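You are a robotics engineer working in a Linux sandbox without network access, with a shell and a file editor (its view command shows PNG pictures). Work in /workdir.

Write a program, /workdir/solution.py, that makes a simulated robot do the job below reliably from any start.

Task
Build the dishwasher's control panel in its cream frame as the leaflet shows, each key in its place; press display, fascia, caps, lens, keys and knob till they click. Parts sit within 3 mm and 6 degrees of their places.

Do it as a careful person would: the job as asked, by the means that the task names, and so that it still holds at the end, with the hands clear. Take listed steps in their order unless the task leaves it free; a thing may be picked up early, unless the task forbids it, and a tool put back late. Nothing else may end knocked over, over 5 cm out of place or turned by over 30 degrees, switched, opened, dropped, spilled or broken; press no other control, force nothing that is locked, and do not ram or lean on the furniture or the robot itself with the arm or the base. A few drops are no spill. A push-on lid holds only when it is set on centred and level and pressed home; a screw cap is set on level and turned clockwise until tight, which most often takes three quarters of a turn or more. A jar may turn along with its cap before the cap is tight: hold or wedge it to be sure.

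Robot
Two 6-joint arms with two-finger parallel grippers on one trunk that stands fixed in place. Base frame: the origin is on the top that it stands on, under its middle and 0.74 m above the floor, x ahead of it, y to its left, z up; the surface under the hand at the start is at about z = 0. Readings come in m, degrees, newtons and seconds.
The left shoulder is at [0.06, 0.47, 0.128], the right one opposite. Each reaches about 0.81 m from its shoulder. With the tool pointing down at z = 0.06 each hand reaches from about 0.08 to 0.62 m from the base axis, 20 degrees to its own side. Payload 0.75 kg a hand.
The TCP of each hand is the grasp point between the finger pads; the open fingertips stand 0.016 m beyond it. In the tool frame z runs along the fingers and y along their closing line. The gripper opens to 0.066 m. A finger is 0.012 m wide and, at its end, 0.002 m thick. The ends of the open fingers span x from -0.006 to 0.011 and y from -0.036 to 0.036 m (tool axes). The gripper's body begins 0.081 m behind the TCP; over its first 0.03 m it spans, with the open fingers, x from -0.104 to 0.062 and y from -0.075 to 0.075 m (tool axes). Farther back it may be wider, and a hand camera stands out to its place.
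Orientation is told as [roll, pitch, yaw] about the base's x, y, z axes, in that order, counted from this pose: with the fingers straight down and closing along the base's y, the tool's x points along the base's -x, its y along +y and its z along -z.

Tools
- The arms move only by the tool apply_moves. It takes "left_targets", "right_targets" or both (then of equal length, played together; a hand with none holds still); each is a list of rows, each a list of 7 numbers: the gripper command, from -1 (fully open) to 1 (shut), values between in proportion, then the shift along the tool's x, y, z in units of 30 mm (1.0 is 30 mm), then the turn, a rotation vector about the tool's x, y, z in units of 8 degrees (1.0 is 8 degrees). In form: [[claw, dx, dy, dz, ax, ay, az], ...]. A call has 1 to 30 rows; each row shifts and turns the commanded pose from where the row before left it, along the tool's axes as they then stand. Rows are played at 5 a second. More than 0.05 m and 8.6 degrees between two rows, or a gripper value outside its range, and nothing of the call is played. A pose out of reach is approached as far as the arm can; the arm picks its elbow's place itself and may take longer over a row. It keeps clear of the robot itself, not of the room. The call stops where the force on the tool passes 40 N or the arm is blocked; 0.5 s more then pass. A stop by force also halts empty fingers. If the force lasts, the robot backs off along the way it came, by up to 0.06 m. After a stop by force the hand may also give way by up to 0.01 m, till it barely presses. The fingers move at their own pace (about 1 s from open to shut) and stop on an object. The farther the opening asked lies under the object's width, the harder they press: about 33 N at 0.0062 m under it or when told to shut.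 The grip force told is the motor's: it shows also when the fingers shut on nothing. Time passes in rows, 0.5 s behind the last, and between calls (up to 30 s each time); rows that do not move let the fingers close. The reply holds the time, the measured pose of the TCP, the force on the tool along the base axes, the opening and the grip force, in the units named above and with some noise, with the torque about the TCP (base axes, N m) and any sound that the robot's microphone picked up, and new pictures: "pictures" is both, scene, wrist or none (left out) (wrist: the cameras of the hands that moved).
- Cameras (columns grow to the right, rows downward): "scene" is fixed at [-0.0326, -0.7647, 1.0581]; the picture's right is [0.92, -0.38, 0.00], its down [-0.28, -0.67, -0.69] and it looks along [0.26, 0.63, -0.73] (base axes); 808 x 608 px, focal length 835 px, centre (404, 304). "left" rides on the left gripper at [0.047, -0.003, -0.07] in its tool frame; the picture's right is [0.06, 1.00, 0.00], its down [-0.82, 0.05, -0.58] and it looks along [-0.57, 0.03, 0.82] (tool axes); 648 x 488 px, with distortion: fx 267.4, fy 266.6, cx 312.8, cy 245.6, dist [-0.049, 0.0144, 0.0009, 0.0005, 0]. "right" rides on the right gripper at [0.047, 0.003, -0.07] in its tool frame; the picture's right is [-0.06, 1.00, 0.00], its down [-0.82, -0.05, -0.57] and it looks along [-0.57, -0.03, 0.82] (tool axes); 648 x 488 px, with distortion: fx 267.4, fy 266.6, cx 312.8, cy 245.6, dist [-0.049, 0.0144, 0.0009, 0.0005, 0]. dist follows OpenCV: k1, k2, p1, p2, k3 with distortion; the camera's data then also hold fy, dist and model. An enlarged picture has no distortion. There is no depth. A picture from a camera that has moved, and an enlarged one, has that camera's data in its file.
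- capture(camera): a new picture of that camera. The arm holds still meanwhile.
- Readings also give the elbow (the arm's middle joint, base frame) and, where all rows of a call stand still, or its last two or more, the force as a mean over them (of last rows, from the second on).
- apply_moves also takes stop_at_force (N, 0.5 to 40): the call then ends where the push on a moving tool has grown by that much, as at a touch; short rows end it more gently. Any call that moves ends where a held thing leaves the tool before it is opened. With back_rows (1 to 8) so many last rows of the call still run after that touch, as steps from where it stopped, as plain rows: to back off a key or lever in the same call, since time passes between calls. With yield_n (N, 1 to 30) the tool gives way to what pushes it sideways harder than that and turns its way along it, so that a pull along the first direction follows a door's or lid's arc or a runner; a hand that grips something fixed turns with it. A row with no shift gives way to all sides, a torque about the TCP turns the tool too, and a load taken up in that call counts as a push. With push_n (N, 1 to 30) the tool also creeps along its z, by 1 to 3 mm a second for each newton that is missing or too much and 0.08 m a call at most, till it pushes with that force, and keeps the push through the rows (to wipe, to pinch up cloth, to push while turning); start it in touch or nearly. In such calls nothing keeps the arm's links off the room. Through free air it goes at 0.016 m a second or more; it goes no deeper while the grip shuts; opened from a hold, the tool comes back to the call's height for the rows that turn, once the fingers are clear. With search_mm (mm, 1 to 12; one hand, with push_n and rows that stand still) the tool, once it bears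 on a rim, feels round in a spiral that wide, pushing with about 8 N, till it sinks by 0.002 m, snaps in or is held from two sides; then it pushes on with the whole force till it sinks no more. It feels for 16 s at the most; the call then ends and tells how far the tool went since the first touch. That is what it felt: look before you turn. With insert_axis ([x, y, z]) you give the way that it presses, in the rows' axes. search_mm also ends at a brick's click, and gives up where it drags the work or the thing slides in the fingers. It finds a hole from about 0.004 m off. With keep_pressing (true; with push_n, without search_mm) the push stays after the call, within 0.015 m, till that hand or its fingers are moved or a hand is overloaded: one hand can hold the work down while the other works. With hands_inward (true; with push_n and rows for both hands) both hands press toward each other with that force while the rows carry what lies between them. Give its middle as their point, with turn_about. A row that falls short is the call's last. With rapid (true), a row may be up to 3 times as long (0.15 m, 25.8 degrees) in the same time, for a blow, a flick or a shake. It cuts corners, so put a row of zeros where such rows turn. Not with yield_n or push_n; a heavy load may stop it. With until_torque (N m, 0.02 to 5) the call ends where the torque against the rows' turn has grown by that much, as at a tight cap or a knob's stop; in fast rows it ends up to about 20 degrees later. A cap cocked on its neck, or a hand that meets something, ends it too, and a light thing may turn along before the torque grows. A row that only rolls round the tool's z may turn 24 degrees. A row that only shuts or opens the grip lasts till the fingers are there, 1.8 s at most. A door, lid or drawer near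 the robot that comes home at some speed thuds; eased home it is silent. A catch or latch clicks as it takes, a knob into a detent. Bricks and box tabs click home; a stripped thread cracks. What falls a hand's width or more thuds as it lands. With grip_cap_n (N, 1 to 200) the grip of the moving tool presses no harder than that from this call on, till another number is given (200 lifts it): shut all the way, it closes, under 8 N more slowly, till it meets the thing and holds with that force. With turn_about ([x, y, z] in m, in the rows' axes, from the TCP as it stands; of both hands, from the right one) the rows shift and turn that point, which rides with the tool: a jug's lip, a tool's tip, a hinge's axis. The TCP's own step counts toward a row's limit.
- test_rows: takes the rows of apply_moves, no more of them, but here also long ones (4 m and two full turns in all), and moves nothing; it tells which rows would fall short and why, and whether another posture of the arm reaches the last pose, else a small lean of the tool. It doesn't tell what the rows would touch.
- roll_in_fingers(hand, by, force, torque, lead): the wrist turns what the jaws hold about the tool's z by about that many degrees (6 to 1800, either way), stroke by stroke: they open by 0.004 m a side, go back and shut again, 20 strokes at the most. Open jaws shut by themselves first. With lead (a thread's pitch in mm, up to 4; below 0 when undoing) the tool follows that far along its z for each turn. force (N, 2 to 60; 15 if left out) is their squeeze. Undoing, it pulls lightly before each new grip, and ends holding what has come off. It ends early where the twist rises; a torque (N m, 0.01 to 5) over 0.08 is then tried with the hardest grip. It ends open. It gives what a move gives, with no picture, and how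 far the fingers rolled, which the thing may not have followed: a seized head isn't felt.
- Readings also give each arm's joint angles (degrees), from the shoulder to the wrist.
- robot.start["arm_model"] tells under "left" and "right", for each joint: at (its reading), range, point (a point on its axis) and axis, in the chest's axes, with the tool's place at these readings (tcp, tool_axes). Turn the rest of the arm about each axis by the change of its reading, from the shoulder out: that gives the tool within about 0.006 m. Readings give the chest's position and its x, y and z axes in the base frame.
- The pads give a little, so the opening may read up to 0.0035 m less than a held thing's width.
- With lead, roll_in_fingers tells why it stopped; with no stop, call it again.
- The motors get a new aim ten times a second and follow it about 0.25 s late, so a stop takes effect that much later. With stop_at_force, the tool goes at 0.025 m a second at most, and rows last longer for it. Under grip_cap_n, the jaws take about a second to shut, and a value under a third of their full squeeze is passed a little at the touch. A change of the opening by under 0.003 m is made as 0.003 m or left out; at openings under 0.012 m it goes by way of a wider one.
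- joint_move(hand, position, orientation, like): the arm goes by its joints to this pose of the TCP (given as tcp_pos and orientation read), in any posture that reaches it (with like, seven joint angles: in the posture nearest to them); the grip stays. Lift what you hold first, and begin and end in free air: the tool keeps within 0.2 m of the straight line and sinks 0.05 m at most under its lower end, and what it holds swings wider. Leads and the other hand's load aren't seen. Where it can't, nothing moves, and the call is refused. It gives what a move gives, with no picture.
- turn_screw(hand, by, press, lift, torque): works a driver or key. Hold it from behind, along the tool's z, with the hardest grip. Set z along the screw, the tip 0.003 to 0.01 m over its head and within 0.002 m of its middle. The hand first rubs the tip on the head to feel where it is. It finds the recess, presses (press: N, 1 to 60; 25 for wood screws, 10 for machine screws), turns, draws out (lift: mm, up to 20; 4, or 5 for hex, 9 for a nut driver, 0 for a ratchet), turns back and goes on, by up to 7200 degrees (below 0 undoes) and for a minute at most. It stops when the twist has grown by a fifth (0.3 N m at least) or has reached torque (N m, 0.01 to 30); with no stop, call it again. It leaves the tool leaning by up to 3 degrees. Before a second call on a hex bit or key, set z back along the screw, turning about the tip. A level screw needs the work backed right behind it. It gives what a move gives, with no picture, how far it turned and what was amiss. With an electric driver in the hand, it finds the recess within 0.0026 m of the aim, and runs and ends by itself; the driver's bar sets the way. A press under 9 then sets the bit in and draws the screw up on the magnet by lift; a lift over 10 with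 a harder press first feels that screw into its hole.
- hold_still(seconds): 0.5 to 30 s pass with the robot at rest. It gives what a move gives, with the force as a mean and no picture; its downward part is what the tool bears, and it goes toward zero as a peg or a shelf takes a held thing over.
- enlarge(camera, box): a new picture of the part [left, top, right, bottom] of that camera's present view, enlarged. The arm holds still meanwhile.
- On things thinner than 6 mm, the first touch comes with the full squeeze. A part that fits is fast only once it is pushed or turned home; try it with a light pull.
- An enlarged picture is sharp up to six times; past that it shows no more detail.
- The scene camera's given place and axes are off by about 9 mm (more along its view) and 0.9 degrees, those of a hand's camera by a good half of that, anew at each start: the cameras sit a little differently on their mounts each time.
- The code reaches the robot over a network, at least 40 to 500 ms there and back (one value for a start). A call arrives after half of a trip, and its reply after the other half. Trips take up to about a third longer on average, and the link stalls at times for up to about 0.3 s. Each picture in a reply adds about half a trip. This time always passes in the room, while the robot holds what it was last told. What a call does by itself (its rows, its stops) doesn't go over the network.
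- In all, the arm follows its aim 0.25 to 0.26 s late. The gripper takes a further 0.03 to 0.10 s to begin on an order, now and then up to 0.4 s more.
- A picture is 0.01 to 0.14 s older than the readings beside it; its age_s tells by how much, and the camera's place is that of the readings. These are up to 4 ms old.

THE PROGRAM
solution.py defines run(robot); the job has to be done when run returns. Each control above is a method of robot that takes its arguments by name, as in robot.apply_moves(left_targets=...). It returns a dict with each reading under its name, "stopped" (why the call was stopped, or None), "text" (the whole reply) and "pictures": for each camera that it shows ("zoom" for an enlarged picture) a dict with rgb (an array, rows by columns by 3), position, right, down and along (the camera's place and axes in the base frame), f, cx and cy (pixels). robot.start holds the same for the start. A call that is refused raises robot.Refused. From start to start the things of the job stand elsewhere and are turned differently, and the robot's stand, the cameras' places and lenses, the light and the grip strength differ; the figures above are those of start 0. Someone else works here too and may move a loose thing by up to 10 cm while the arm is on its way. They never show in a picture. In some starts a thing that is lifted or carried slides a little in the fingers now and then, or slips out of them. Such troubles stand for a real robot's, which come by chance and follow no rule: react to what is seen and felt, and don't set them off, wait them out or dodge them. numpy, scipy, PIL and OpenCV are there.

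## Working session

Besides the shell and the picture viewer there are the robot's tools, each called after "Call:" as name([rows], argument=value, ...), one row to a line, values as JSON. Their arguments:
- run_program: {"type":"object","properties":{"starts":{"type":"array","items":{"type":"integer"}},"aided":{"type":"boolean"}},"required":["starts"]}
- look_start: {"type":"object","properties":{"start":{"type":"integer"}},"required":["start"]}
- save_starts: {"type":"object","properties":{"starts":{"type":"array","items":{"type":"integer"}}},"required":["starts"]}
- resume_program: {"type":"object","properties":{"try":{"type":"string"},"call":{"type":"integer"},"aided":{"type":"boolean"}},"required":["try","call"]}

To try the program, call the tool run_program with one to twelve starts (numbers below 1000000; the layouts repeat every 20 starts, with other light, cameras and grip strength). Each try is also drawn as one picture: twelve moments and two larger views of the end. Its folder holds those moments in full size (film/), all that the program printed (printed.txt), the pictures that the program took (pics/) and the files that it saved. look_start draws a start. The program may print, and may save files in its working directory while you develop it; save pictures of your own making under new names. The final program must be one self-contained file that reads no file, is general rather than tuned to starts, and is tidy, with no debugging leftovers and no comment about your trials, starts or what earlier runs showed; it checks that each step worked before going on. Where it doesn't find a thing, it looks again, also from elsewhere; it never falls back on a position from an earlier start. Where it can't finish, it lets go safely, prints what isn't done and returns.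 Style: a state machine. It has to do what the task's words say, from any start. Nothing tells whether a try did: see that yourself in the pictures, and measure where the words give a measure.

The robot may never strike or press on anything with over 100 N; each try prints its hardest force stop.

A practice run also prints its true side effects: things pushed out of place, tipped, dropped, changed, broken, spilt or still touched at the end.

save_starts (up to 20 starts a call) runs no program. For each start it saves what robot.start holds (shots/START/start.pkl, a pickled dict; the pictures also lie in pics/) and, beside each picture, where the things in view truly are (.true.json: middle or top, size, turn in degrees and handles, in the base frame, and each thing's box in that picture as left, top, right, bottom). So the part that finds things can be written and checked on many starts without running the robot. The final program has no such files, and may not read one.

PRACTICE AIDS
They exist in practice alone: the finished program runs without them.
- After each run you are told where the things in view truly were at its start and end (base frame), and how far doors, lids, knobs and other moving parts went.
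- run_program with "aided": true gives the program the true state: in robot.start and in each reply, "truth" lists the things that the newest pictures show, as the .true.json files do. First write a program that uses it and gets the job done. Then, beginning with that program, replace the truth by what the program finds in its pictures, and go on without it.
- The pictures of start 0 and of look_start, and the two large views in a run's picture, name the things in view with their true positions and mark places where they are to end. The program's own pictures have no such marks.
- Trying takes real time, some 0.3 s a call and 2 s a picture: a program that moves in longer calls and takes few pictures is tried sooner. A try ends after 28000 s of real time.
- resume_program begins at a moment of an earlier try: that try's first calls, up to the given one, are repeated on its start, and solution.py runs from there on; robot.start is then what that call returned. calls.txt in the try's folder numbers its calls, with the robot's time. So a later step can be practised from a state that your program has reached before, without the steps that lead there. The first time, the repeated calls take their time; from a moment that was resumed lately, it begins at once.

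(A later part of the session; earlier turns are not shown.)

```bash
cd /workdir && cat src/h_job.py
```

```text
# ---------------------------------------------------------------- the job


@dataclass(frozen=True, eq=False)
class Step:
    name: str
    kind: Kind
    seat: np.ndarray    # in the frame's axes


FASCIA_SEAT = 16.5
FACE = FASCIA_SEAT + FASCIA_TOP     # the height of the panel's face
STEPS = [Step('circuit board', BOARD, shifted(0, 0, 8)),
         Step('light guide', GUIDE, shifted(-75, 13, 9.5)),
         Step('display', DISPLAY, shifted(18, 2, 9.5)),
         Step('fascia', FASCIA, shifted(0, 0, FASCIA_SEAT)),
         Step('left end cap', CAP, shifted(-150, 0, 15)),
         Step('right end cap', CAP, shifted(150, 0, 15)),
         Step('lens', LENS, shifted(18, 2, 25))]
STEPS += [Step(f'{label} key', kind, shifted(x, KEY_ROW, 25)) for label, kind, x in zip(
    ('On/Off', 'Half', 'Dry', 'Delay', 'Start'), [POWER_KEY] + [OPTION_KEY] * 3 + [START_KEY], KEY_PLACES)]
STEPS += [Step('dial ring', RING, shifted(SHAFT, 0, FACE)),
          Step('knob', KNOB, shifted(SHAFT, 0, FACE + 5))]

TRAVEL = MAT_HEIGHT + 72    # the height at which empty fingertips clear everything
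PATIENCE = 4                # how often one step may go wrong
FRAME_DOUBT = np.diag(np.square([2, 2, 1.5, 0.5, 0.5, 0.5]))


def hand(x, y, z, heading, lean=0.0):
    """Fingertips that point down, leaning toward the heading; the camera is behind them."""
    return planar(x, y, z, heading) @ turned('y', -lean) @ DOWN


def at_height(pose, height):
    return shifted(z=height - pose[2, 3]) @ pose


def levelled(pose):
    return planar(*pose[:3, 3], yaw_of(pose))


def corners_of(kind, pose, margin):
    length, width, height = kind.face
    signs = np.array(list(itertools.product((-1, 1), (-1, 1), (0, 1))))
    return carry(pose, signs * (length / 2 + margin, width / 2 + margin, height))


class Job:
    """The state machine: each state is a method that returns the name of the next."""

    def __init__(self, robot):
        self.robot = robot
        self.arms = [Arm(robot, 'left'), Arm(robot, 'right')]
        self.todo = list(STEPS)
        self.site = None        # where the frame was first seen, with y away from the robot
        self.frame = None       # its pose, as last seen by the working arm
        self.frame_doubt = FRAME_DOUBT
        self.built = Shape().include(FRAME.shape)
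        self.lookouts = []
        self.lying = None       # the pose of the part on the mat
        self.grip = None        # how it is to be held
        self.held = None        # its pose in the fingers
        self.held_doubt = None
        self.troubles = 0

    def run(self):
        state = 'survey'
        while state != 'end':
            try:
                state = getattr(self, state)()
            except Trouble as trouble:
                print(f'{self.todo[0].name if self.todo else "parking"}: {trouble}')
                self.troubles += 1
                if state == 'finish':
                    state = 'end'
                else:
                    state = 'recover' if self.frame is not None and self.troubles <= PATIENCE else 'finish'
        print('Not done: ' + ', '.join(step.name for step in self.todo) if self.todo else 'The panel is built.')

    @property
    def kind(self):
        return self.todo[0].kind

    @property
    def seat(self):
        return self.frame @ self.todo[0].seat

    # ---- getting about

    def side_of(self, arm):
        """-1 or 1: at which end of the frame an arm stands."""
        return np.sign(carry(inverse(self.site), arm.shoulder)[0])

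    def park(self, arm):
        x, y, _ = arm.shoulder
        self.travel(arm, hand(x + 240, y, 200, 0))

    def use(self, arm):
        if arm is not self.arm:
            self.park(self.arm)
            self.arm = arm
            self.frame_doubt = FRAME_DOUBT

    @staticmethod
    def travel(arm, goal):
        """Takes an empty hand to a pose by a way that clears everything."""
        ends = [arm.pose, goal]
        arm.move(*[arm.drawn_in(at_height(pose, TRAVEL)) for pose in ends if pose[2, 3] < TRAVEL - 3], goal)

    # ---- the survey

    def survey(self):
        self.site = self.find_frame()
        self.park(self.arms[1])
        pins = sum(self.calibrate(arm) for arm in self.arms[::-1])
        self.frame = self.site @ turned('z', 0 if pins >= 0 else 180)
        return 'find'

    def find_frame(self):
        for x, y in (None, None), (280, 100), (280, -100), (400, 100), (400, -100), (200, 250), (200, -250):
            for arm in self.arms:
                if x is None:
                    picture = arm.placed(self.robot.start['pictures'][arm.side])
                elif y * arm.shoulder[1] > 0:
                    self.use(arm)
                    self.travel(arm, arm.drawn_in(hand(x, y, 220, 0)))
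                    picture = arm.capture()
                else:
                    continue
                for _, guess in sightings(picture, FRAME)[:2]:
                    fit = fit_frame(picture, guess)
                    if fit and fit.count > 400:
                        return planar(*fit.pose[:2, 3], MAT_HEIGHT, wrap(yaw_of(fit.pose) + 90, 180) - 90)
        raise Trouble('the frame is nowhere to be seen')

    def calibrate(self, arm):
        self.use(arm)
        calibration, side = Calibration(arm, self.site), self.side_of(arm)
        inward = 90 + 90 * side
        overviews = [(60, 20, 140, 90, -8), (20, 40, 170, 90, -8), (100, 50, 150, 90, -12)]
        details = [(150, 10, 60, 90, -10), (90, 0, 90, inward, 0), (10, 0, 70, inward, 10),
                   (60, 0, 100, 90 - 80 * side, -10), (30, 20, 55, 90, 0), (110, 20, 120, 90, 0), (80, 0, 70, inward, 5)]
        for views, enough in (overviews, 1), (details, 6):
            for along, across, height, heading, lean in views:
                if len(calibration.views) < enough:
                    self.travel(arm, arm.drawn_in(self.site @ hand(side * along, across, height, heading, lean)))
                    calibration.add(arm.capture())
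        if len(calibration.views) < 4 or calibration.tips is None:
            raise Trouble(f'the {arm.side} camera cannot make out the frame and the fingers')
        self.look_round(arm)
        return calibration.pins

    def look_round(self, arm, places=((280, 20), (280, 150))):
        self.use(arm)
        arm.claw = -1.0
        for along, across in places:
            self.travel(arm, arm.drawn_in(self.site @ hand(self.side_of(arm) * along, across, 180, 90)))
            self.lookouts.append(arm.capture())

    def in_frame(self, points):
        return (np.abs(carry(inverse(self.frame), points)[..., :2]) < (178, 36)).all(-1)

    # ---- fetching a part

    def find(self):
        if not self.todo:
            return 'finish'
        seen = [pair for picture in self.lookouts for pair in sightings(picture, self.kind, self.in_frame)]
        best = max([merit for merit, _ in seen], default=0)
        if best < 0.6:
            raise Trouble('the part is not in sight')
        good = [pose for merit, pose in seen if merit > best - 0.12]
        self.lying = self.facing_like_seat(min(good, key=lambda pose: np.linalg.norm((pose - self.seat)[:2, 3])))
        return 'approach'

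    def search(self):
        self.lookouts = []
        for arm in sorted(self.arms, key=lambda arm: arm is not self.arm):
            self.look_round(arm, ((60, 20), (60, 150), (280, 150), (280, 20)))
        return 'find'

    def facing_like_seat(self, pose):
        turn = wrap(yaw_of(pose) - yaw_of(self.seat), 180) if self.kind.period else 0
        return planar(*pose[:3, 3], yaw_of(self.seat) + turn)

    def grips(self, arm):
        """Ways to hold the part, in its axes, the most natural first."""
        inward = 180 * (carry(inverse(self.frame), arm.shoulder)[0] > 0)
        return [hand(0, 0, self.kind.tips + 5 * math.sin(math.radians(abs(lean))), heading, lean)
                for heading, lean in ((inward, 0), (inward, 10), (inward, 20), (inward + 180, 0))]

    def choose_grip(self, *places):
        for rank in range(4):
            for arm in sorted(self.arms, key=lambda arm: np.linalg.norm(arm.shoulder - places[0][:3, 3])):
                grip = self.grips(arm)[rank]
                if all(arm.reaches(shifted(z=lift) @ place @ grip) for place in places for lift in (0, 45)):
                    return arm, grip
        return None, None

    def approach(self):
        kind = self.kind
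        arm, self.grip = self.choose_grip(self.lying, self.seat)
        self.relay = arm is None
        if self.relay:
            arm, self.grip = self.choose_grip(self.lying, self.middle_place())
        if arm is None:
            raise Trouble('the part is out of reach')
        self.use(arm)
        arm.claw = claw_for(kind.face[1] + 16)
        self.travel(arm, shifted(z=kind.face[2] - kind.tips + 22) @ self.lying @ self.grip)
        picture = arm.enlarge(corners_of(kind, self.lying, 15))
        span = 0 if not kind.period else 88 if kind.face[0] < 30 else 12
        search = self.lying @ grid_of((8, 8, 0, 0, 0, span), (0.8, 0.8, 1, 1, 1, max(span / 22, 1)))
        rough = best_pose(picture, kind.shape, self.lying, search, picture.focal / 250)
        fit = Fit([picture], kind.shape, rough, (3, 3, 1.5, 0.4, 0.4, 3), picture.reaches(2.5))
        if fit.share < 0.65:
            raise Trouble('the part is not where it was seen')
        askew = abs(wrap(yaw_of(fit.pose) - yaw_of(self.lying))) > 25
        self.lying = self.facing_like_seat(fit.pose) if askew else fit.pose
        self.eye = picture.pose[:3, 3]
        return 'approach' if askew else 'grasp'

    def middle_place(self):
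        middle = carry(inverse(self.site), np.mean([arm.shoulder for arm in self.arms], axis=0))
        return self.facing_like_seat(self.site @ shifted(middle[0], 68, 0))

    def grasp(self):
        arm, kind = self.arm, self.kind
        arm.settle(shifted(z=kind.face[2] - kind.tips + 6) @ levelled(self.lying) @ self.grip, 2.0, 1.0, 3.0)
        if kind.face[0] < 100:
            self.feel_mat()
        goal = levelled(self.lying) @ self.grip
        arm.move(goal, pace=8)
        arm.settle(goal, across=1.8, turn=1.0, height=0.8, tries=4)
        arm.grip(0)
        if not self.holds():
            raise Trouble('the fingers did not get hold of it')
        twist = twist_of(self.grip @ inverse(arm.pose) @ self.lying)
        self.held = inverse(self.grip) @ pose_of(twist * (1, 0, 1, 1, 1, 0))
        self.held_doubt = np.diag(np.square([0.8, 0.3, 0.4, 0.6, 0.5, 0.5]))
        self.forget(corners_of(kind, self.lying, 5))
        return 'hand_over' if self.relay else 'bring'

    def feel_mat(self):
        """Touches the mat on both sides of the part, which tells its height better than the camera does."""
        arm, grip = self.arm, at_height(self.grip, self.grip[2, 3] - self.kind.tips)
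        arm.move(levelled(self.lying) @ shifted(z=-1) @ grip, pace=7, touching=True)
        arm.push(levelled(self.lying) @ shifted(z=-1) @ grip, (3, 5, 5))
        rise = (inverse(self.lying) @ arm.pose @ inverse(grip))[2, 3] + 0.3
        if rise > 4.5:
            raise Trouble('something is in the way of the fingers')
        ray = self.eye - carry(self.lying, (0, 0, self.kind.face[2]))
        self.lying = shifted(*ray * rise / ray[2]) @ self.lying

    def holds(self):
        return -4.5 < self.arm.opening - self.kind.face[1] < 2.5

    def forget(self, corners):
        """Paints a part that has been taken away out of the lookouts."""
        for picture in self.lookouts:
            ahead = carry(inverse(picture.pose), np.vstack([corners, corners + (0, 0, 40 * (self.kind is BOARD))]))
            if ahead[:, 2].min() > 20:
                outline = cv2.convexHull(picture.project(ahead).astype(np.int32))
                cv2.fillConvexPoly(picture.rgb, outline, mat_colour(picture).tolist())

    # ---- carrying it

    def clear_height(self, start, goal):
        """How high the part's foot must be carried between two places."""
        tops = np.vstack([self.built.rows[:, :3]] + [(x, y, top) for x, y, _, _, top in self.built.drums])
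        tops = carry(self.frame, tops)
        height = MAT_HEIGHT + 20
        for share in np.linspace(0, 1, 40):
            local = carry(inverse(rigid(goal[:3, :3], start[:3, 3] + share * (goal - start)[:3, 3])), tops)
            near = (np.abs(local[:, :2]) < np.array(self.kind.face[:2]) / 2 + (20, 25)).all(1)
            height = tops[near, 2].max(initial=height)
        return height + 8 - min(self.kind.tips, 0)

    def carry_to(self, place):
        start = levelled(self.arm.pose @ self.held)
        height = self.clear_height(start, place)
        self.arm.move(*[at_height(pose, height) @ inverse(self.held) for pose in (start, place)], pace=30)
        self.check_hold()

    def check_hold(self):
        if not self.holds():
            raise Trouble('it slipped out of the fingers')

    def hand_over(self):
        place = self.middle_place()
        self.carry_to(place)
        self.arm.move(shifted(z=-2.5) @ place @ inverse(self.held), pace=8, touching=True)
        self.lying = at_height(levelled(self.arm.pose @ self.held), MAT_HEIGHT)
        self.let_go()
        return 'approach'

    def let_go(self):
        arm = self.arm
        arm.grip(self.kind.face[1] + 5)
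        self.held = None
        arm.move(shifted(z=self.kind.face[2] - self.kind.tips + 12) @ arm.pose, pace=12)

    def bring(self):
        if self.relay:
            return 'hand_over'
        if self.kind in (BOARD, FASCIA):
            self.carry_to(self.seat @ shifted(y=55))
            self.measure()
        self.carry_to(self.seat)
        return 'align'

    def see_frame(self, picture, blockers):
        doubt = self.frame_doubt + np.diag(np.square([0.5, 0.5, 0.5, 0.15, 0.15, 0.15]))
        fit = Fit([picture], self.built, self.frame, doubt, picture.reaches(2.5), blockers)
        if fit.share > 0.6:
            self.frame, self.frame_doubt = fit.pose, fit.covariance

    def measure(self):
        """Sees anew where the part sits in the fingers and where the frame is."""
        arm, kind = self.arm, self.kind
        wide = arm.capture()
        guess = arm.pose @ self.held
        close = wide if kind.face[0] > 90 else arm.enlarge(corners_of(kind, guess, 8))
        part = Fit([close], kind.shape, guess, self.held_doubt, close.reaches(1.5))
        if part.share < 0.8 or part.strain > 4:
            search = guess @ grid_of((6, 0, 6, 0, 9, 0), (0.6, 1, 0.6, 1, 1.5, 1))
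            rough = best_pose(close, kind.shape, guess, search, close.focal / 250)
            slid = Fit([close], kind.shape, guess, (2.5, 0.4, 3, 1, 3, 0.7), close.reaches(1.5), start=rough)
            part = slid if slid.share > part.share + (0.1 if part.strain < 4 else -0.05) else part
        self.held = inverse(arm.pose) @ part.pose
        self.held_doubt = part.covariance + np.diag(np.square([0.3, 0.1, 0.2, 0.2, 0.2, 0.2]))
        self.see_frame(wide, [(kind.shape, part.pose)])

    def over_seat(self, height):
        return self.seat @ shifted(z=height) @ inverse(self.held)

    def align(self):
        arm, kind = self.arm, self.kind
        self.measure()
        arm.move(self.over_seat(kind.entry + 4), pace=10)
        self.measure()
        arm.settle(self.over_seat(kind.entry + 2.5), 0.6, math.degrees(0.8 / kind.face[0]) + 0.03, 1.2, tries=8)
        self.check_hold()
        return 'insert'

    def is_in(self):
        height = (inverse(self.seat) @ self.arm.pose @ self.held)[2, 3]
        lowest = max(self.kind.entry - self.kind.tips, 1.3) if self.kind.press else 0
        return self.arm.clicked or height < (self.kind.entry + lowest) / 2

    def insert(self):
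        arm = self.arm
        arm.clicked = False
        arm.move(self.over_seat(0), pace=3, touching=True)
        for radius in 2.5, 4.5:
            if not self.is_in():
                arm.rub(self.over_seat(self.kind.entry - 1), radius, 5)
        self.check_hold()
        if not self.is_in():
            raise Trouble('it did not go in')
        self.let_go()
        return 'check'

    def press(self):
        arm, kind = self.arm, self.kind
        along, across, first = kind.press
        spot = self.seat @ shifted(along, across, kind.face[2]) @ at_height(self.grip, 0)
        arm.claw = 1.0
        arm.move(shifted(z=10) @ spot)
        arm.settle(shifted(z=6) @ spot, across=1.8, turn=2, height=3)
        arm.move(spot, pace=5, touching=True)
        borne = 0
        for force in range(first, 50, 6):
            if arm.push(spot, list(np.linspace(borne, force, 5)[1:]) + [force]) or arm.clicked:
                break
            borne = force
        arm.move(spot, shifted(z=20) @ spot, pace=20)
        if not arm.clicked:
            raise Trouble('it did not click')
        return 'check'

    def check(self):
        arm, step = self.arm, self.todo[0]
        kind = step.kind
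        arm.claw = -1.0
        arm.move(self.seat @ shifted(z=kind.face[2] + 30) @ at_height(self.grip, 0))
        picture = arm.capture()
        self.see_frame(picture, [(kind.shape, self.seat)])
        part = Fit([picture], kind.shape, self.seat, (0.5, 0.5, 3, 1, 1.5, 0.5), picture.reaches(3), [(self.built, self.frame)])
        if kind.press and not arm.clicked:
            return 'press'
        self.built.include(kind.shape, step.seat)
        self.todo.pop(0)
        self.troubles = 0
        return 'find'

    def recover(self):
        arm = self.arm
        if self.held is not None and self.holds():
            return 'bring'
        self.held = None
        arm.grip(max(arm.opening + 5, self.kind.face[1] + 5))
        return 'search'

    def finish(self):
        if self.held is not None:
            self.let_go()
        self.park(self.arm)
        return 'end'


def run(robot):
    Job(robot).run()
```

```bash
cd /workdir && cat dbg.py mk.py sm.py vf.py dev.py; ls runs | tail -30; ls
```

```text
# ======================= development wrapper
import pickle, io, os, base64, time as _time
np.set_printoptions(precision=2,suppress=True,linewidth=200)
LOG=open('log.txt','w'); FITS=[]; NCALL=[0]; CLOCK=[0]; JOB=[None]; STATE=['']
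def log(*a): __import__('builtins').print(f'[{NCALL[0]} {CLOCK[0]:.0f}s]',*a,file=LOG,flush=True)
NAMES={'circuit board':'circuit board','light guide':'light guide','display':'display module','fascia':'panel fascia','end cap':'end cap','lens':'display lens','power key':'power key','option key':'option key','start key':'start key','dial ring':'dial ring','knob':'programme knob'}
TF=[None]
def truth(T):
    J=JOB[0]
    for t in T:
        if t['name']=='panel frame': TF[0]=planar(1000*t['centre'][0],1000*t['centre'][1],22,t['yaw'])
    if TF[0] is None or not J.todo: return
    st=J.todo[0]; c=[]
    for t in T:
        if t['name']==NAMES[st.kind.name]:
            p=carry(inverse(TF[0]@st.seat),1000*np.array(t['centre'])); c.append((np.linalg.norm(p),p,t))
    if STATE[0]=='search':
        for _,p,t in c:
            if np.linalg.norm(p[:2])>3 or STATE[0]: log('   LOST',p,t['size'],t['foot_top_z'],t['yaw'],t['tilt'])
    elif c:
        _,p,t=min(c,key=lambda q:q[0]); log('   TRUE %.1f %.1f foot %.1f top %.1f'%(p[0],p[1],*(1000*np.array(t['foot_top_z'])-22-st.seat[2,3])),'yaw',round(t['yaw']-yaw_of(TF[0]),2),'tilt',t['tilt'])
class Spy:
    def __init__(s,r): s._r=r; s.start=r.start; s.Refused=r.Refused
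    def __getattr__(s,n):
        def f(**k):
            NCALL[0]+=1; r=getattr(s._r,n)(**k); CLOCK[0]=r.get('clock',CLOCK[0])
            if r.get('truth') and r.get('pictures') and STATE[0]!='survey': truth(r['truth'])
            extra=[l for l in r['text'].split('\n') if l.strip() and not l.startswith(('left joints','right joints','truth','stops so far','left_','right_','clock','chest','picture'))]
            if n not in('capture','enlarge') and extra: log('   SAYS',' | '.join(extra).replace('the commanded pose is now the measured one','').replace('(the readings are from after the stop)',''))
            return r
        return f
_fi=Fit.__init__
def _fit(s,pictures,shape,guess,doubt,reaches=(8,4,3),blockers=(),start=None):
    _fi(s,pictures,shape,guess,doubt,reaches,blockers,start)
    if STATE[0]=='survey': return
    p=pictures[0]
    if not hasattr(p,'n'):
        p.n=p.call; cv2.imwrite(f'p{p.n:04d}.jpg',np.round(p.rgb).astype('uint8')[:,:,::-1],[cv2.IMWRITE_JPEG_QUALITY,97])
    J=JOB[0]; name='built' if shape is J.built else 'part'
    FITS.append(dict(n=p.n,state=STATE[0],step=len(STEPS)-len(J.todo),what=name,pic={k:(np.packbits(v) if k=='free' else v) for k,v in vars(p).items() if k!='rgb'},guess=guess,pose=s.pose,doubt=doubt,share=s.share,count=s.count,blockers=[b[1] for b in blockers],hand=J.arm.pose,frame=J.frame,opening=J.arm.opening))
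    log(f'   fit {name} p{p.n} n={s.count} share={s.share:.2f} moved',twist_of(inverse(guess)@s.pose),'strain %.1f'%s.strain)
Fit.__init__=_fit
_placed=Arm.placed
def _plc(a,d):
    p=_placed(a,d); p.call=NCALL[0]; return p
Arm.placed=_plc
_play=Arm.play
def _pl(a,aims):
    r=_play(a,aims); J=JOB[0]; o=''
    if STATE[0] in VERBOSE and J.todo and len(aims):
        t=twist_of(inverse(J.seat)@a.pose@(J.held if J.held is not None else inverse(at_height(J.grip,J.kind.face[2]))))
        log('   play',len(aims),o or '',t,'F',a.force,'open %.0f'%a.opening)
    return r
Arm.play=_pl
VERBOSE=('align','insert','press','seek')
_me=Job.measure
def _mea(J,*a,**k):
    r=_me(J,*a,**k); log('   EST',twist_of(inverse(J.seat)@J.arm.pose@J.held),'held',twist_of(J.grip@J.held)); return r
Job.measure=_mea
_fm=Job.feel_mat
def _fma(J):
    z=J.lying[2,3]; _fm(J); log('   MAT seen %.1f felt %.1f'%(z-22,J.lying[2,3]-22),J.arm.force)
Job.feel_mat=_fma
def _dump(J):
    d={k:v for k,v in vars(J).items() if k not in('robot','lookouts','todo','built','arms','arm')}
    d['arms']=[{k:(vars(v) if k=='chain' else v) for k,v in vars(a).items() if k!='robot'} for a in J.arms]
    d['arm']=J.arms.index(J.arm); d['done']=len(STEPS)-len(J.todo); d['call']=NCALL[0]
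    d['lookouts']=[{**vars(p),'rgb':cv2.imencode('.jpg',np.round(p.rgb).astype('uint8'))[1],'free':cv2.imencode('.png',p.free)[1]} for p in J.lookouts]
    return pickle.dumps(d)
def _load(robot,b):
    d=pickle.loads(b); J=Job.__new__(Job); done=d.pop('done'); NCALL[0]=d.pop('call'); J.__dict__.update(d); J.robot=robot; J.arms=[]; J.lookouts=[]
    for ad in d['arms']:
        a=Arm.__new__(Arm); a.__dict__.update(ad); a.robot=robot; a.chain=Chain.__new__(Chain); a.chain.__dict__.update(ad['chain']); J.arms.append(a)
    for pd in d['lookouts']:
        p=Picture.__new__(Picture); p.__dict__.update(pd); p.rgb=cv2.imdecode(pd['rgb'],1).astype('float32'); p.free=cv2.imdecode(pd['free'],0); J.lookouts.append(p)
    J.arm=J.arms[d['arm']]; J.todo=STEPS[done:]; J.built=Shape().include(FRAME.shape)
    for st in STEPS[:done]: J.built.include(st.kind.shape,st.seat)
    return J
def _wrap(name):
    f=getattr(Job,name)
    def g(J):
        STATE[0]=name
        if name in('find','press','align','recover'): open(f's{NCALL[0]:04d}_{name}.pkl','wb').write(_dump(J))
        log(name.upper(),J.todo[0].name if J.todo else '',J.arm.side)
        if name=='find' and len(STEPS)-len(J.todo)>=UPTO: return 'finish'
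        try: return f(J)
        except Trouble as t: raise
    setattr(Job,name,g)
for _n in STATES: _wrap(_n)
def run(robot):
    robot=Spy(robot)
    if RESUME: J=_load(robot,base64.b64decode(RESUME)); first=J.survey; J.survey=lambda:FIRST
    else: J=Job(robot)
    JOB[0]=J
    global print
    import builtins; _p=builtins.print; print=lambda *a:(log('PRINT',*a),_p(*[str(x)[:70] for x in a]))
    try: J.run()
    finally:
        pickle.dump(FITS,open('fits.pkl','wb')); log('friction',[a.friction for a in J.arms])
import sys,glob,base64,re
# mk.py [upto] [statefile]   |   mk.py final
code=''.join(open(f).read() for f in sorted(glob.glob('/workdir/src/*.py')))
a=sys.argv[1:]
if a[:1]!=['final']:
    states=sorted(set(re.findall(r"'(\w+)'",' '.join(l for l in code[code.index('class Job'):].split('\n') if re.search(r"return '|state = '|else '",l))))&set(re.findall(r'    def (\w+)\(self\)',code)))
    code+=f"\nSTATES={states}\nUPTO={int(a[0]) if a else 99}\n"
    code+="RESUME=%r\nFIRST=%r\n"%((base64.b64encode(open(a[1],'rb').read()).decode(),a[1][:-4].split('_')[-1]) if len(a)>1 else ('',''))
    code+=open('/workdir/dbg.py').read(); print(states)
open('/workdir/solution.py','w').write(code)
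import sys,re,glob
# one line a step: sm.py RUN
for d in sorted(glob.glob(f'runs/{sys.argv[1]}*')):
    print('==',d[5:]); cur=None; out=[]; ev=[]; npush=0
    for l in open(d+'/log.txt'):
        m=re.match(r'\[(\d+) (\d+)s\] +(\w+)(.*)',l)
        if not m: continue
        n,t,k,rest=m.groups(); rest=rest.strip()
        if k=='FIND':
            nm=rest.rsplit(' ',1)[0]
            if nm!=cur:
                if cur is not None: print('  ',cur[:9].ljust(9),' '.join(ev))
                cur=nm; ev=[f'@{n}']
        if k.isupper() and k not in('TRUE','EST','MAT','SAYS','PRINT','LOST'): state=k; np_=0
        if k=='MAT': ev.append('m'+'/'.join(re.findall(r'-?\d+\.\d',rest)[:2]))
        if k=='play' and state=='INSERT':
            v=[float(x) for x in re.findall(r'-?\d+\.?\d*',rest)]
            if v[0]>20: ev.append('RUB%.1f'%v[3])
            elif np_==0: ev.append('in(%.1f,%.1f,%.1f)'%tuple(v[1:4]))
            np_+=1
        if k=='SAYS':
            if 'heard' in rest: ev.append(re.search(r'heard: *([\w ,]+)',rest).group(1).strip()); want=state=='PRESS'
            if 'limit at' in rest: ev.append('STOP'+re.search(r'limit at (\d+)',rest).group(1))
        elif k=='play' and ev and ev[-1]=='snap' and state=='PRESS':
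            v=[float(x) for x in re.findall(r'-?\d+\.?\d*',rest)]; ev[-1]='snap(%.0fN z%.1f)'%(v[9],v[3])
        if k=='PRINT': ev.append(f'<<{n}:'+rest.split(': ',1)[-1][-45:]+'>>')
        if k=='fit' and float(re.search(r'share=(\S+)',rest).group(1))<0.7 and state!='SEARCH': ev.append(f"{state[:3].lower()}-{rest.split()[0]}{rest.split()[1]}={re.search(r'share=(\S+)',rest).group(1)}")
    print('  ',(cur or '')[:9].ljust(9),' '.join(ev),f'end {t}s')
from dev import *
def load(run):
    run=sorted(glob.glob(f'/workdir/runs/{run}*'))[0]; F=pickle.load(open(run+'/fits.pkl','rb'))
    for f in F: f['run']=run
    return F
def pic(f):
    p=Picture.__new__(Picture);p.__dict__.update(f['pic']);p.rgb=cv2.imread(f"{f['run']}/p{f['n']:04d}.jpg")[:,:,::-1].astype('float32')
    p.free=np.unpackbits(f['pic']['free']).reshape(p.rgb.shape[:2]);return p
def built(k):
    b=Shape().include(FRAME.shape)
    for st in STEPS[:k]: b.include(st.kind.shape,st.seat)
    return b
def item(f,which='pose'):
    k=f['step'];part=STEPS[min(k,13)].kind.shape
    return (part,f[which],[(built(k),b) for b in f['blockers']]) if f['what']=='part' else (built(k),f[which],[(part,b) for b in f['blockers']])
if __name__=='__main__':
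    ims=[];lab=[]
    for a in sys.argv[1:]:
        if '_' in a: F=load(a); continue
        raw=a.endswith('r'); n=int(a.rstrip('rg')); fs=[f for f in F if f['n']==n]
        last={f['what']:f for f in fs}.values()
        ims.append(draw(pic(fs[0]),[] if raw else [item(f,'guess' if a.endswith('g') else 'pose') for f in last]));lab.append(f"{a} {fs[0]['state']}")
    sheet(ims,labels=lab,c=2 if len(ims)==4 else 3)
import glob,pickle,sys,os
def load_src(upto=None):
    code=''.join(open(f).read() for f in sorted(glob.glob('/workdir/src/*.py')) if upto is None or os.path.basename(f)[0]<=upto)
    open('/workdir/_built.py','w').write(code)
load_src()
from _built import *
def draw(pic,items,scale=1,gam=0.75,spread=0.7):
    im=(255*(np.clip(pic.rgb,0,255)/255.)**gam).astype('uint8')[:,:,::-1].copy()
    im[pic.free==0]=(im[pic.free==0]*0.6+np.array([60,0,40])).astype('uint8')
    if scale!=1: im=cv2.resize(im,None,fx=scale,fy=scale,interpolation=cv2.INTER_CUBIC)
    for it in items:
        sh,pose=it[:2]
        t=Trace(pic,sh,pose,3,it[2] if len(it)>2 else ())
        if not len(t.points): continue
        for p,h in zip(t.pixels,t.hits(pose)):
            cv2.circle(im,tuple(int(v) for v in ((p+0.5)*scale-0.5)*16),16,(0,255,255) if h else (0,0,255),-1,cv2.LINE_AA,4)
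    return im
def sheet(ims,name='v/a.png',c=3,labels=None):
    H=max(i.shape[0] for i in ims);W=max(i.shape[1] for i in ims); out=[]
    for k,i in enumerate(ims):
        o=np.zeros((H,W,3),np.uint8);o[:i.shape[0],:i.shape[1]]=i
        if labels: cv2.putText(o,str(labels[k]),(5,18),0,0.55,(255,255,0),2)
        out.append(o)
    c=min(c,len(out))
    while len(out)%c: out.append(out[0]*0)
    cv2.imwrite('/workdir/'+name,np.vstack([np.hstack(out[i:i+c]) for i in range(0,len(out),c)]))
def ortho(pic,pose,x0,x1,y0,y1,z,res=6,grid=10):
    xs=np.arange(x0,x1,1/res);ys=np.arange(y1,y0,-1/res)
    X,Y=np.meshgrid(xs,ys);P=np.dstack([X,Y,X*0+z])
    uv=pic.project(carry(inverse(pic.pose)@pose,P))
    im=pic.colours(uv)*pic.shows(uv,0)[...,None]
    im=(255*(np.clip(im,0,255)/255.)**0.7).astype('uint8')[:,:,::-1].copy()
    if grid:
        for x in np.arange(np.ceil(x0/grid)*grid,x1,grid):
            u=int(round((x-x0)*res));im[::3,u]=(0,255,255);cv2.putText(im,'%g'%x,(u+2,12),0,0.4,(0,0,255))
        for y in np.arange(np.ceil(y0/grid)*grid,y1,grid):
            v=min(int(round((y1-y)*res)),im.shape[0]-1);im[v,::3]=(0,255,255);cv2.putText(im,'%g'%y,(2,v-2),0,0.4,(0,0,255))
    return im
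def aspic(d):
    p=Picture.__new__(Picture);p.__dict__.update(d);p.rgb=p.rgb.astype(np.float32);return p
def hand(x,y,z,yaw,lean=0): return planar(x,y,z,yaw)@turned('y',-lean)@DOWN
class Fake:
    Refused=KeyError
    def __init__(s,n): s.start=pickle.load(open(f'/workdir/shots/{n%20}/start.pkl','rb'))
np.set_printoptions(precision=2,suppress=True,linewidth=200)
007_start0
008_start0
008_start1
008_start2
009_start0
009_start1
010_start0
010_start1
010_start2
010_start23
011_start0
011_start1
012_start0
012_start1
012_start2
013_start0
013_start2
014_start2
015_start0
015_start1
015_start2
015_start3
015_start4
015_start5
016_start0
016_start1
016_start2
016_start3
016_start4
016_start5
_built.py
an2.py
ba0.py
ba1.py
bak
cal1.py
dbg.py
dev.py
ex1.py
ex2.py
ex3.py
ex4.py
ex5.py
ex6.py
ex7.py
exlib.py
fin1.py
fin2.py
kin.py
kitposes.pkl
log.txt
m4.py
mk.py
mock.py
mockx.py
mont.py
or1.py
params.json
pics
plot.py
pm.py
reinit.py
runs
sh.py
shots
sm.py
solution.py
src
start0
t1.py
t10.py
t11.py
t12.py
t2.py
t3.py
t4.py
t5.py
t6.py
t7.py
t8.py
t9.py
tab.py
v
vf.py
```

```bash
cd /workdir && cat mock.py mockx.py; python3 sm.py 016 | head -100
```

```text
# kinematic stand-in for smoke tests: runs solution.py (dev or final build) with stubbed perception
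import sys,os,pickle,random,importlib.util,numpy as np,json,traceback
def main(n,chaos,seed=0):
    os.makedirs('/tmp/mock',exist_ok=True); os.chdir('/tmp/mock'); random.seed(seed)
    sp=importlib.util.spec_from_file_location('solution','/workdir/solution.py'); S=importlib.util.module_from_spec(sp); sys.modules['solution']=S; sp.loader.exec_module(S)
    st=pickle.load(open(f'/workdir/shots/{n}/start.pkl','rb')); y0=[85,35,-15][n]
    site=S.planar(278,y0,22,-90); G={}
    place={'circuit board':[(-220,130)],'fascia':[(220,130)],'display':[(-235,45)],'light guide':[(-345,45)],'lens':[(-300,203)],'end cap':[(-395,130),(395,130)],'option key':[(205,45),(305,45),(405,45)],'start key':[(255,45)],'power key':[(355,45)],'dial ring':[(200,207)],'knob':[(290,207)]}
    ji=S.Job.__init__
    def init(J,r): ji(J,r); G['J']=J
    S.Job.__init__=init
    S.Job.find_frame=lambda J:site
    def add(c,p): c.views.append(0); c.tips=1; c.pins=1; return True
    S.Calibration.add=add
    def sight(p,k,*a,**kw):
        J=G['J']; i=sum(s.kind is k for s in S.STEPS[:14-len(J.todo)]); return [(0.9,site@S.shifted(*uv,k.rest)) for uv in place[k.name][i:]]
    S.sightings=sight
    fi=S.Fit.__init__
    def fit(s,pictures,shape,guess,doubt,reaches=(3,),blockers=(),start=None):
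        fi(s,pictures,shape,guess,doubt,reaches[-1:],blockers,start); s.pose=guess; s.change=np.zeros(6); s.strain=0; s.count=300; s.share=0.3 if random.random()<chaos else 0.95
    S.Fit.__init__=fit
    bp=S.best_pose
    S.best_pose=lambda p,sh,g,c,*a,**k:(bp(p,sh,g,c[:5],*a,**k),g)[1]
    if hasattr(S,'mock_patch'): pass
    exec(open('/workdir/mockx.py').read(),{'S':S,'G':G,'site':site,'np':np,'random':random,'chaos':chaos})
    class R:
        start=st
        class Refused(Exception): pass
        cmd={}; op={'left':66,'right':66}; clock=0; has=False; calls=0
        def apply_moves(r,**k):
            J=G['J']; side='left' if 'left_targets' in k else 'right'; a=J.arms[side=='right']; rows=k[side+'_targets']; r.calls+=1
            assert 1<=len(rows)<=30; json.dumps(k); c=r.cmd.setdefault(side,a.told.copy()); text='';stopped=None
            for row in rows:
                t=np.array(row[1:])*S.ROW_UNITS; assert np.linalg.norm(t[:3])<=50 and np.linalg.norm(t[3:])<=8.6 and abs(row[0])<=1; c=c@S.pose_of(t)
            r.cmd[side]=c; r.clock+=0.2*len(rows)+0.8; f=sys._getframe(); names=[]
            while f: names.append(f.f_code.co_name); f=f.f_back
            told=c
            if 'push' in names or 'rub' in names: told=a.told
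            if 'press' in names and 'push' in names and random.random()>0.4: text='heard: snap'
            if 'grasp' in names and 'grip' in names and rows[-1][0]>0.9: r.has=random.random()>chaos
            if rows[-1][0]<0.9: r.has=False
            if r.has and 'grip' not in names and random.random()<chaos/2: r.has=False; stopped='stopped in row 1: the held thing left the tool; x'
            op=G.get('width',J.kind.face[1])-1 if r.has else 33*(1-rows[-1][0])
            q=a.chain.solve(told,a.angles if np.linalg.norm((told-a.told)[:3,3])<30 else a.angles_for(told@S.TIPS) if a.angles_for(told@S.TIPS) is not None else a.angles)
            q=a.angles if q is None else q; q7=np.zeros(7); q7[S.JOINTS]=q
            e=S.Rotation.from_matrix((told@S.inverse(S.DOWN))[:3,:3]).as_euler('xyz',degrees=True)
            return {side+'_tcp_pos':told[:3,3]/1000,side+'_orientation':e,side+'_joint angles':q7,side+'_opening':op/1000,side+'_force':[0,0,0],side+'_gripper_force':0,'text':text,'stopped':stopped,'clock':r.clock,'pictures':{}}
        def capture(r,camera): r.calls+=1; return {'text':'','stopped':None,'pictures':{camera:st['pictures'][camera]}}
        def enlarge(r,camera,box):
            json.dumps(box); assert 0<=box[0]<box[2]<=648 and 0<=box[1]<box[3]<=488,box
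            r.calls+=1; return {'text':'','stopped':None,'pictures':{'zoom':st['pictures'][camera]}}
    r=R(); S.run(r); print('layout',n,'clock',round(r.clock),'calls',r.calls)
if __name__=='__main__':
    for n in map(int,sys.argv[1]): main(n,float(sys.argv[2]),int(sys.argv[3]) if len(sys.argv)>3 else n)

== 016_start0
   circuit b @35 <<43:w 7 (left hand): the held thing left the tool>> <<61:the part is not in sight>> <<79:the part is not in sight>> <<97:the part is not in sight>> <<115:the part is not in sight>> <<116:ry key, Delay key, Start key, dial ring, knob>> end 228s
== 016_start1
   circuit b @35 in(-0.3,0.1,0.9)
   light gui @60 m1.2/1.2 ali-partp72=0.68 in(0.2,-0.1,1.6)
   display   @83 m0.4/1.2 in(-0.6,-0.5,1.6) snap(14N z0.6)
   fascia    @116 in(-1.0,1.0,3.9) RUB1.4 snap(28N z1.2)
   left end  @151 m-2.9/1.2 ali-partp163=0.55 in(0.4,0.8,0.7) che-partp172=0.56 snap(15N z2.1) che-partp179=0.53
   right end @179 m-0.9/1.7 ali-partp190=0.45 in(-0.4,0.5,1.3) snap(27N z0.7)
   lens      @215 m-0.2/0.9 in(-0.1,-0.1,1.5) snap(16N z0.7)
   On/Off ke @244 m-0.2/1.0 m-0.7/3.7 in(0.1,0.0,1.2) snap(13N z1.4)
   Half key  @289 m0.5/0.9 m0.9/1.3 in(2.8,1.4,7.8) RUB2.2 snap(8N z1.2)
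   Dry key   @334 m0.6/1.4 in(-2.8,0.1,7.8) RUB2.3 snap(18N z2.0)
   Delay key @376 app-partp378=0.42 <<378:the part is not where it was seen>> m0.9/1.3 in(-1.9,0.1,4.1) snap(14N z1.1)
   Start key @431 m-0.9/1.1 in(-0.8,0.3,2.8) snap(9N z0.1)
   dial ring @460 m-1.0/1.7 in(-1.9,0.5,4.0) RUB-0.3
   knob      @492 m1.7/1.9 in(-5.1,2.1,9.8) RUB6.3 snap(22N z2.0)
   right     @524 <<525:The panel is built.>> end 854s
== 016_start2
   circuit b @35 in(0.0,-0.2,0.6)
   light gui @55 m0.5/0.7 in(1.1,0.2,2.4) RUB0.8
   display   @75 m0.2/0.9 in(-0.8,-0.7,1.5) snap(18N z0.4)
   fascia    @105 in(-0.8,0.0,1.7) snap(24N z-0.6)
   left end  @132 m-3.4/0.4 ali-partp143=0.60 in(0.2,0.4,0.6) che-partp153=0.59 snap(19N z0.8)
   right end @162 app-partp165=0.13 <<165:the part is not where it was seen>> app-partp186=0.65 <<186:the part is not where it was seen>> app-partp207=0.53 <<207:the part is not where it was seen>> app-partp228=0.59 <<228:the part is not where it was seen>> app-partp249=0.53 <<249:the part is not where it was seen>> <<250:ry key, Delay key, Start key, dial ring, knob>> end 468s
== 016_start3
   circuit b @35 in(-0.8,0.6,2.4)
   light gui @55 m0.6/0.8 in(-0.2,0.2,0.8)
   display   @77 m0.2/1.1 in(0.0,-0.1,1.7) snap(23N z0.5)
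   fascia    @110 ali-partp125=0.33 in(-3.1,2.5,15.1) RUB14.5 RUB13.7 <<131:it did not go in>> bri-partp133=0.40 in(-0.8,0.5,1.1) che-builtp145=0.00 snap(23N z0.0) che-builtp151=0.00
   left end  @151 m-2.4/1.4 ali-partp163=0.55 in(0.2,-0.3,-0.1) che-partp172=0.60 snap(22N z1.5)
   right end @180 app-partp183=0.58 <<183:the part is not where it was seen>> m-1.2/0.7 ali-partp213=0.51 in(0.8,-0.1,-1.0) snap(18N z0.3)
   lens      @231 m0.3/1.2 in(0.7,-0.2,2.6) snap(20N z0.8)
   On/Off ke @267 m-1.3/0.4 m-1.1/1.5 in(4.2,1.8,7.8) RUB2.5 snap(13N z1.7)
   Half key  @319 m1.0/0.8 m1.1/1.5 in(1.0,0.8,2.3) snap(8N z1.4)
   Dry key   @364 m0.2/0.9 in(-0.9,0.2,6.0) RUB1.8 snap(9N z1.9)
   Delay key @401 m-0.1/0.2 in(-0.6,0.6,1.6) snap(0N z1.7)
   Start key @439 m-1.7/0.6 in(0.5,-0.5,2.8) snap(17N z0.3)
   dial ring @476 m-1.1/1.9 in(-1.7,0.6,3.9) RUB1.0
   knob      @500 m1.9/1.4 in(-4.2,1.5,9.7) RUB7.6 RUB7.9 <<521:it did not go in>> ali-partp524=0.43 in(0.2,-0.5,2.5) snap(20N z1.8)
   right     @543 <<544:The panel is built.>> end 935s
== 016_start4
   circuit b @35 in(0.9,-0.5,-0.1)
   light gui @53 m0.7/1.3 in(0.9,0.4,3.3) RUB1.0
   display   @74 m0.0/1.4 in(0.7,1.3,4.0) RUB1.3 snap(15N z0.6)
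   fascia    @109 in(0.3,1.8,2.4) snap(28N z0.9)
   left end  @144 m-2.4/1.7 ali-partp156=0.60 in(-0.1,-0.3,0.8) snap(31N z1.0)
   right end @175 app-partp178=0.59 <<178:the part is not where it was seen>> app-partp199=0.59 <<199:the part is not where it was seen>> app-partp220=0.60 <<220:the part is not where it was seen>> app-partp241=0.59 <<241:the part is not where it was seen>> app-partp262=0.58 <<262:the part is not where it was seen>> <<263:ry key, Delay key, Start key, dial ring, knob>> end 482s
== 016_start5
   circuit b @37 in(-0.7,-0.4,2.1)
   light gui @59 m0.0/0.7 in(0.5,0.4,1.3)
   display   @85 m-0.2/0.4 in(-0.3,-0.3,2.2) snap(28N z0.3)
   fascia    @116 in(0.4,-0.1,2.0) che-builtp143=0.00 snap(26N z1.2)
   left end  @153 app-partp156=0.19 <<156:the part is not where it was seen>> m-3.0/0.3 ali-partp187=0.62 in(-0.0,-0.1,-0.4) snap(20N z1.1)
   right end @205 app-partp208=0.65 m-0.1/1.6 ali-partp220=0.49 in(-0.1,-0.1,-1.1) snap(16N z0.5)
   lens      @239 m-0.5/0.0 in(-0.6,0.3,2.1) snap(33N z0.8)
   On/Off ke @278 m0.0/1.2 m-0.6/2.3 in(0.9,0.3,1.6) snap(14N z0.3)
   Half key  @330 m1.5/1.2 m0.8/5.2 in(0.0,0.8,1.5) snap(14N z0.7)
   Dry key   @383 m0.9/1.1 m0.7/1.0 in(0.2,0.7,1.4) snap(14N z0.2)
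   Delay key @433 m1.0/1.1 m0.8/1.1 in(0.1,0.5,2.1) snap(11N z0.7)
   Start key @483 m-1.1/1.2 in(-0.3,0.4,1.9) snap(12N z0.4)
   dial ring @519 <<526:something is in the way of the fingers>> m-0.6/2.4 ali-partp560=0.69 in(-0.3,-1.6,3.8) RUB2.1
   knob      @577 m2.2/2.4 in(-3.8,1.3,9.2) RUB6.7 snap(16N z2.1) che-partp607=0.59
   right     @607 <<608:The panel is built.>> end 1012s
```

View /workdir/start0/pics/000_scene.png

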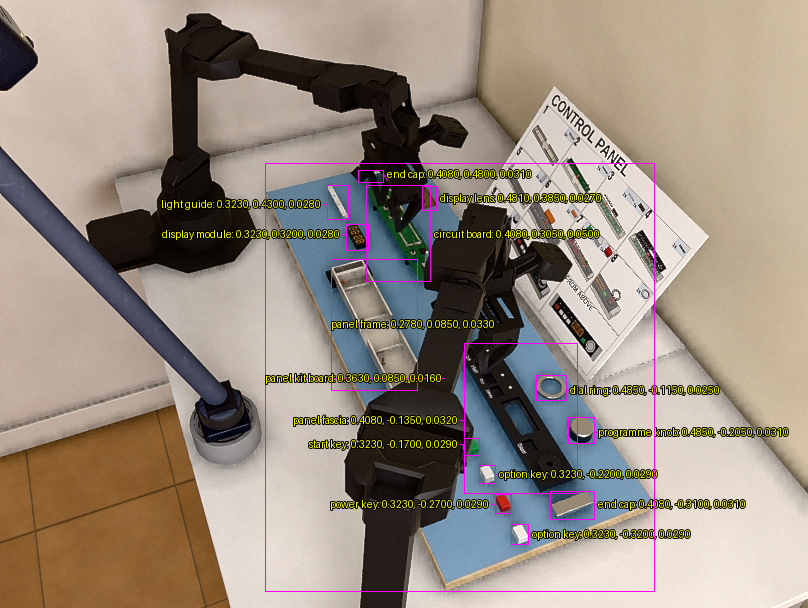

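```bash
cd /workdir && cp -r src bak/src_016 && python3 vf.py 016_start4 178r 178 156 016_start2 186r 186 143
```

```text
(no output)
```

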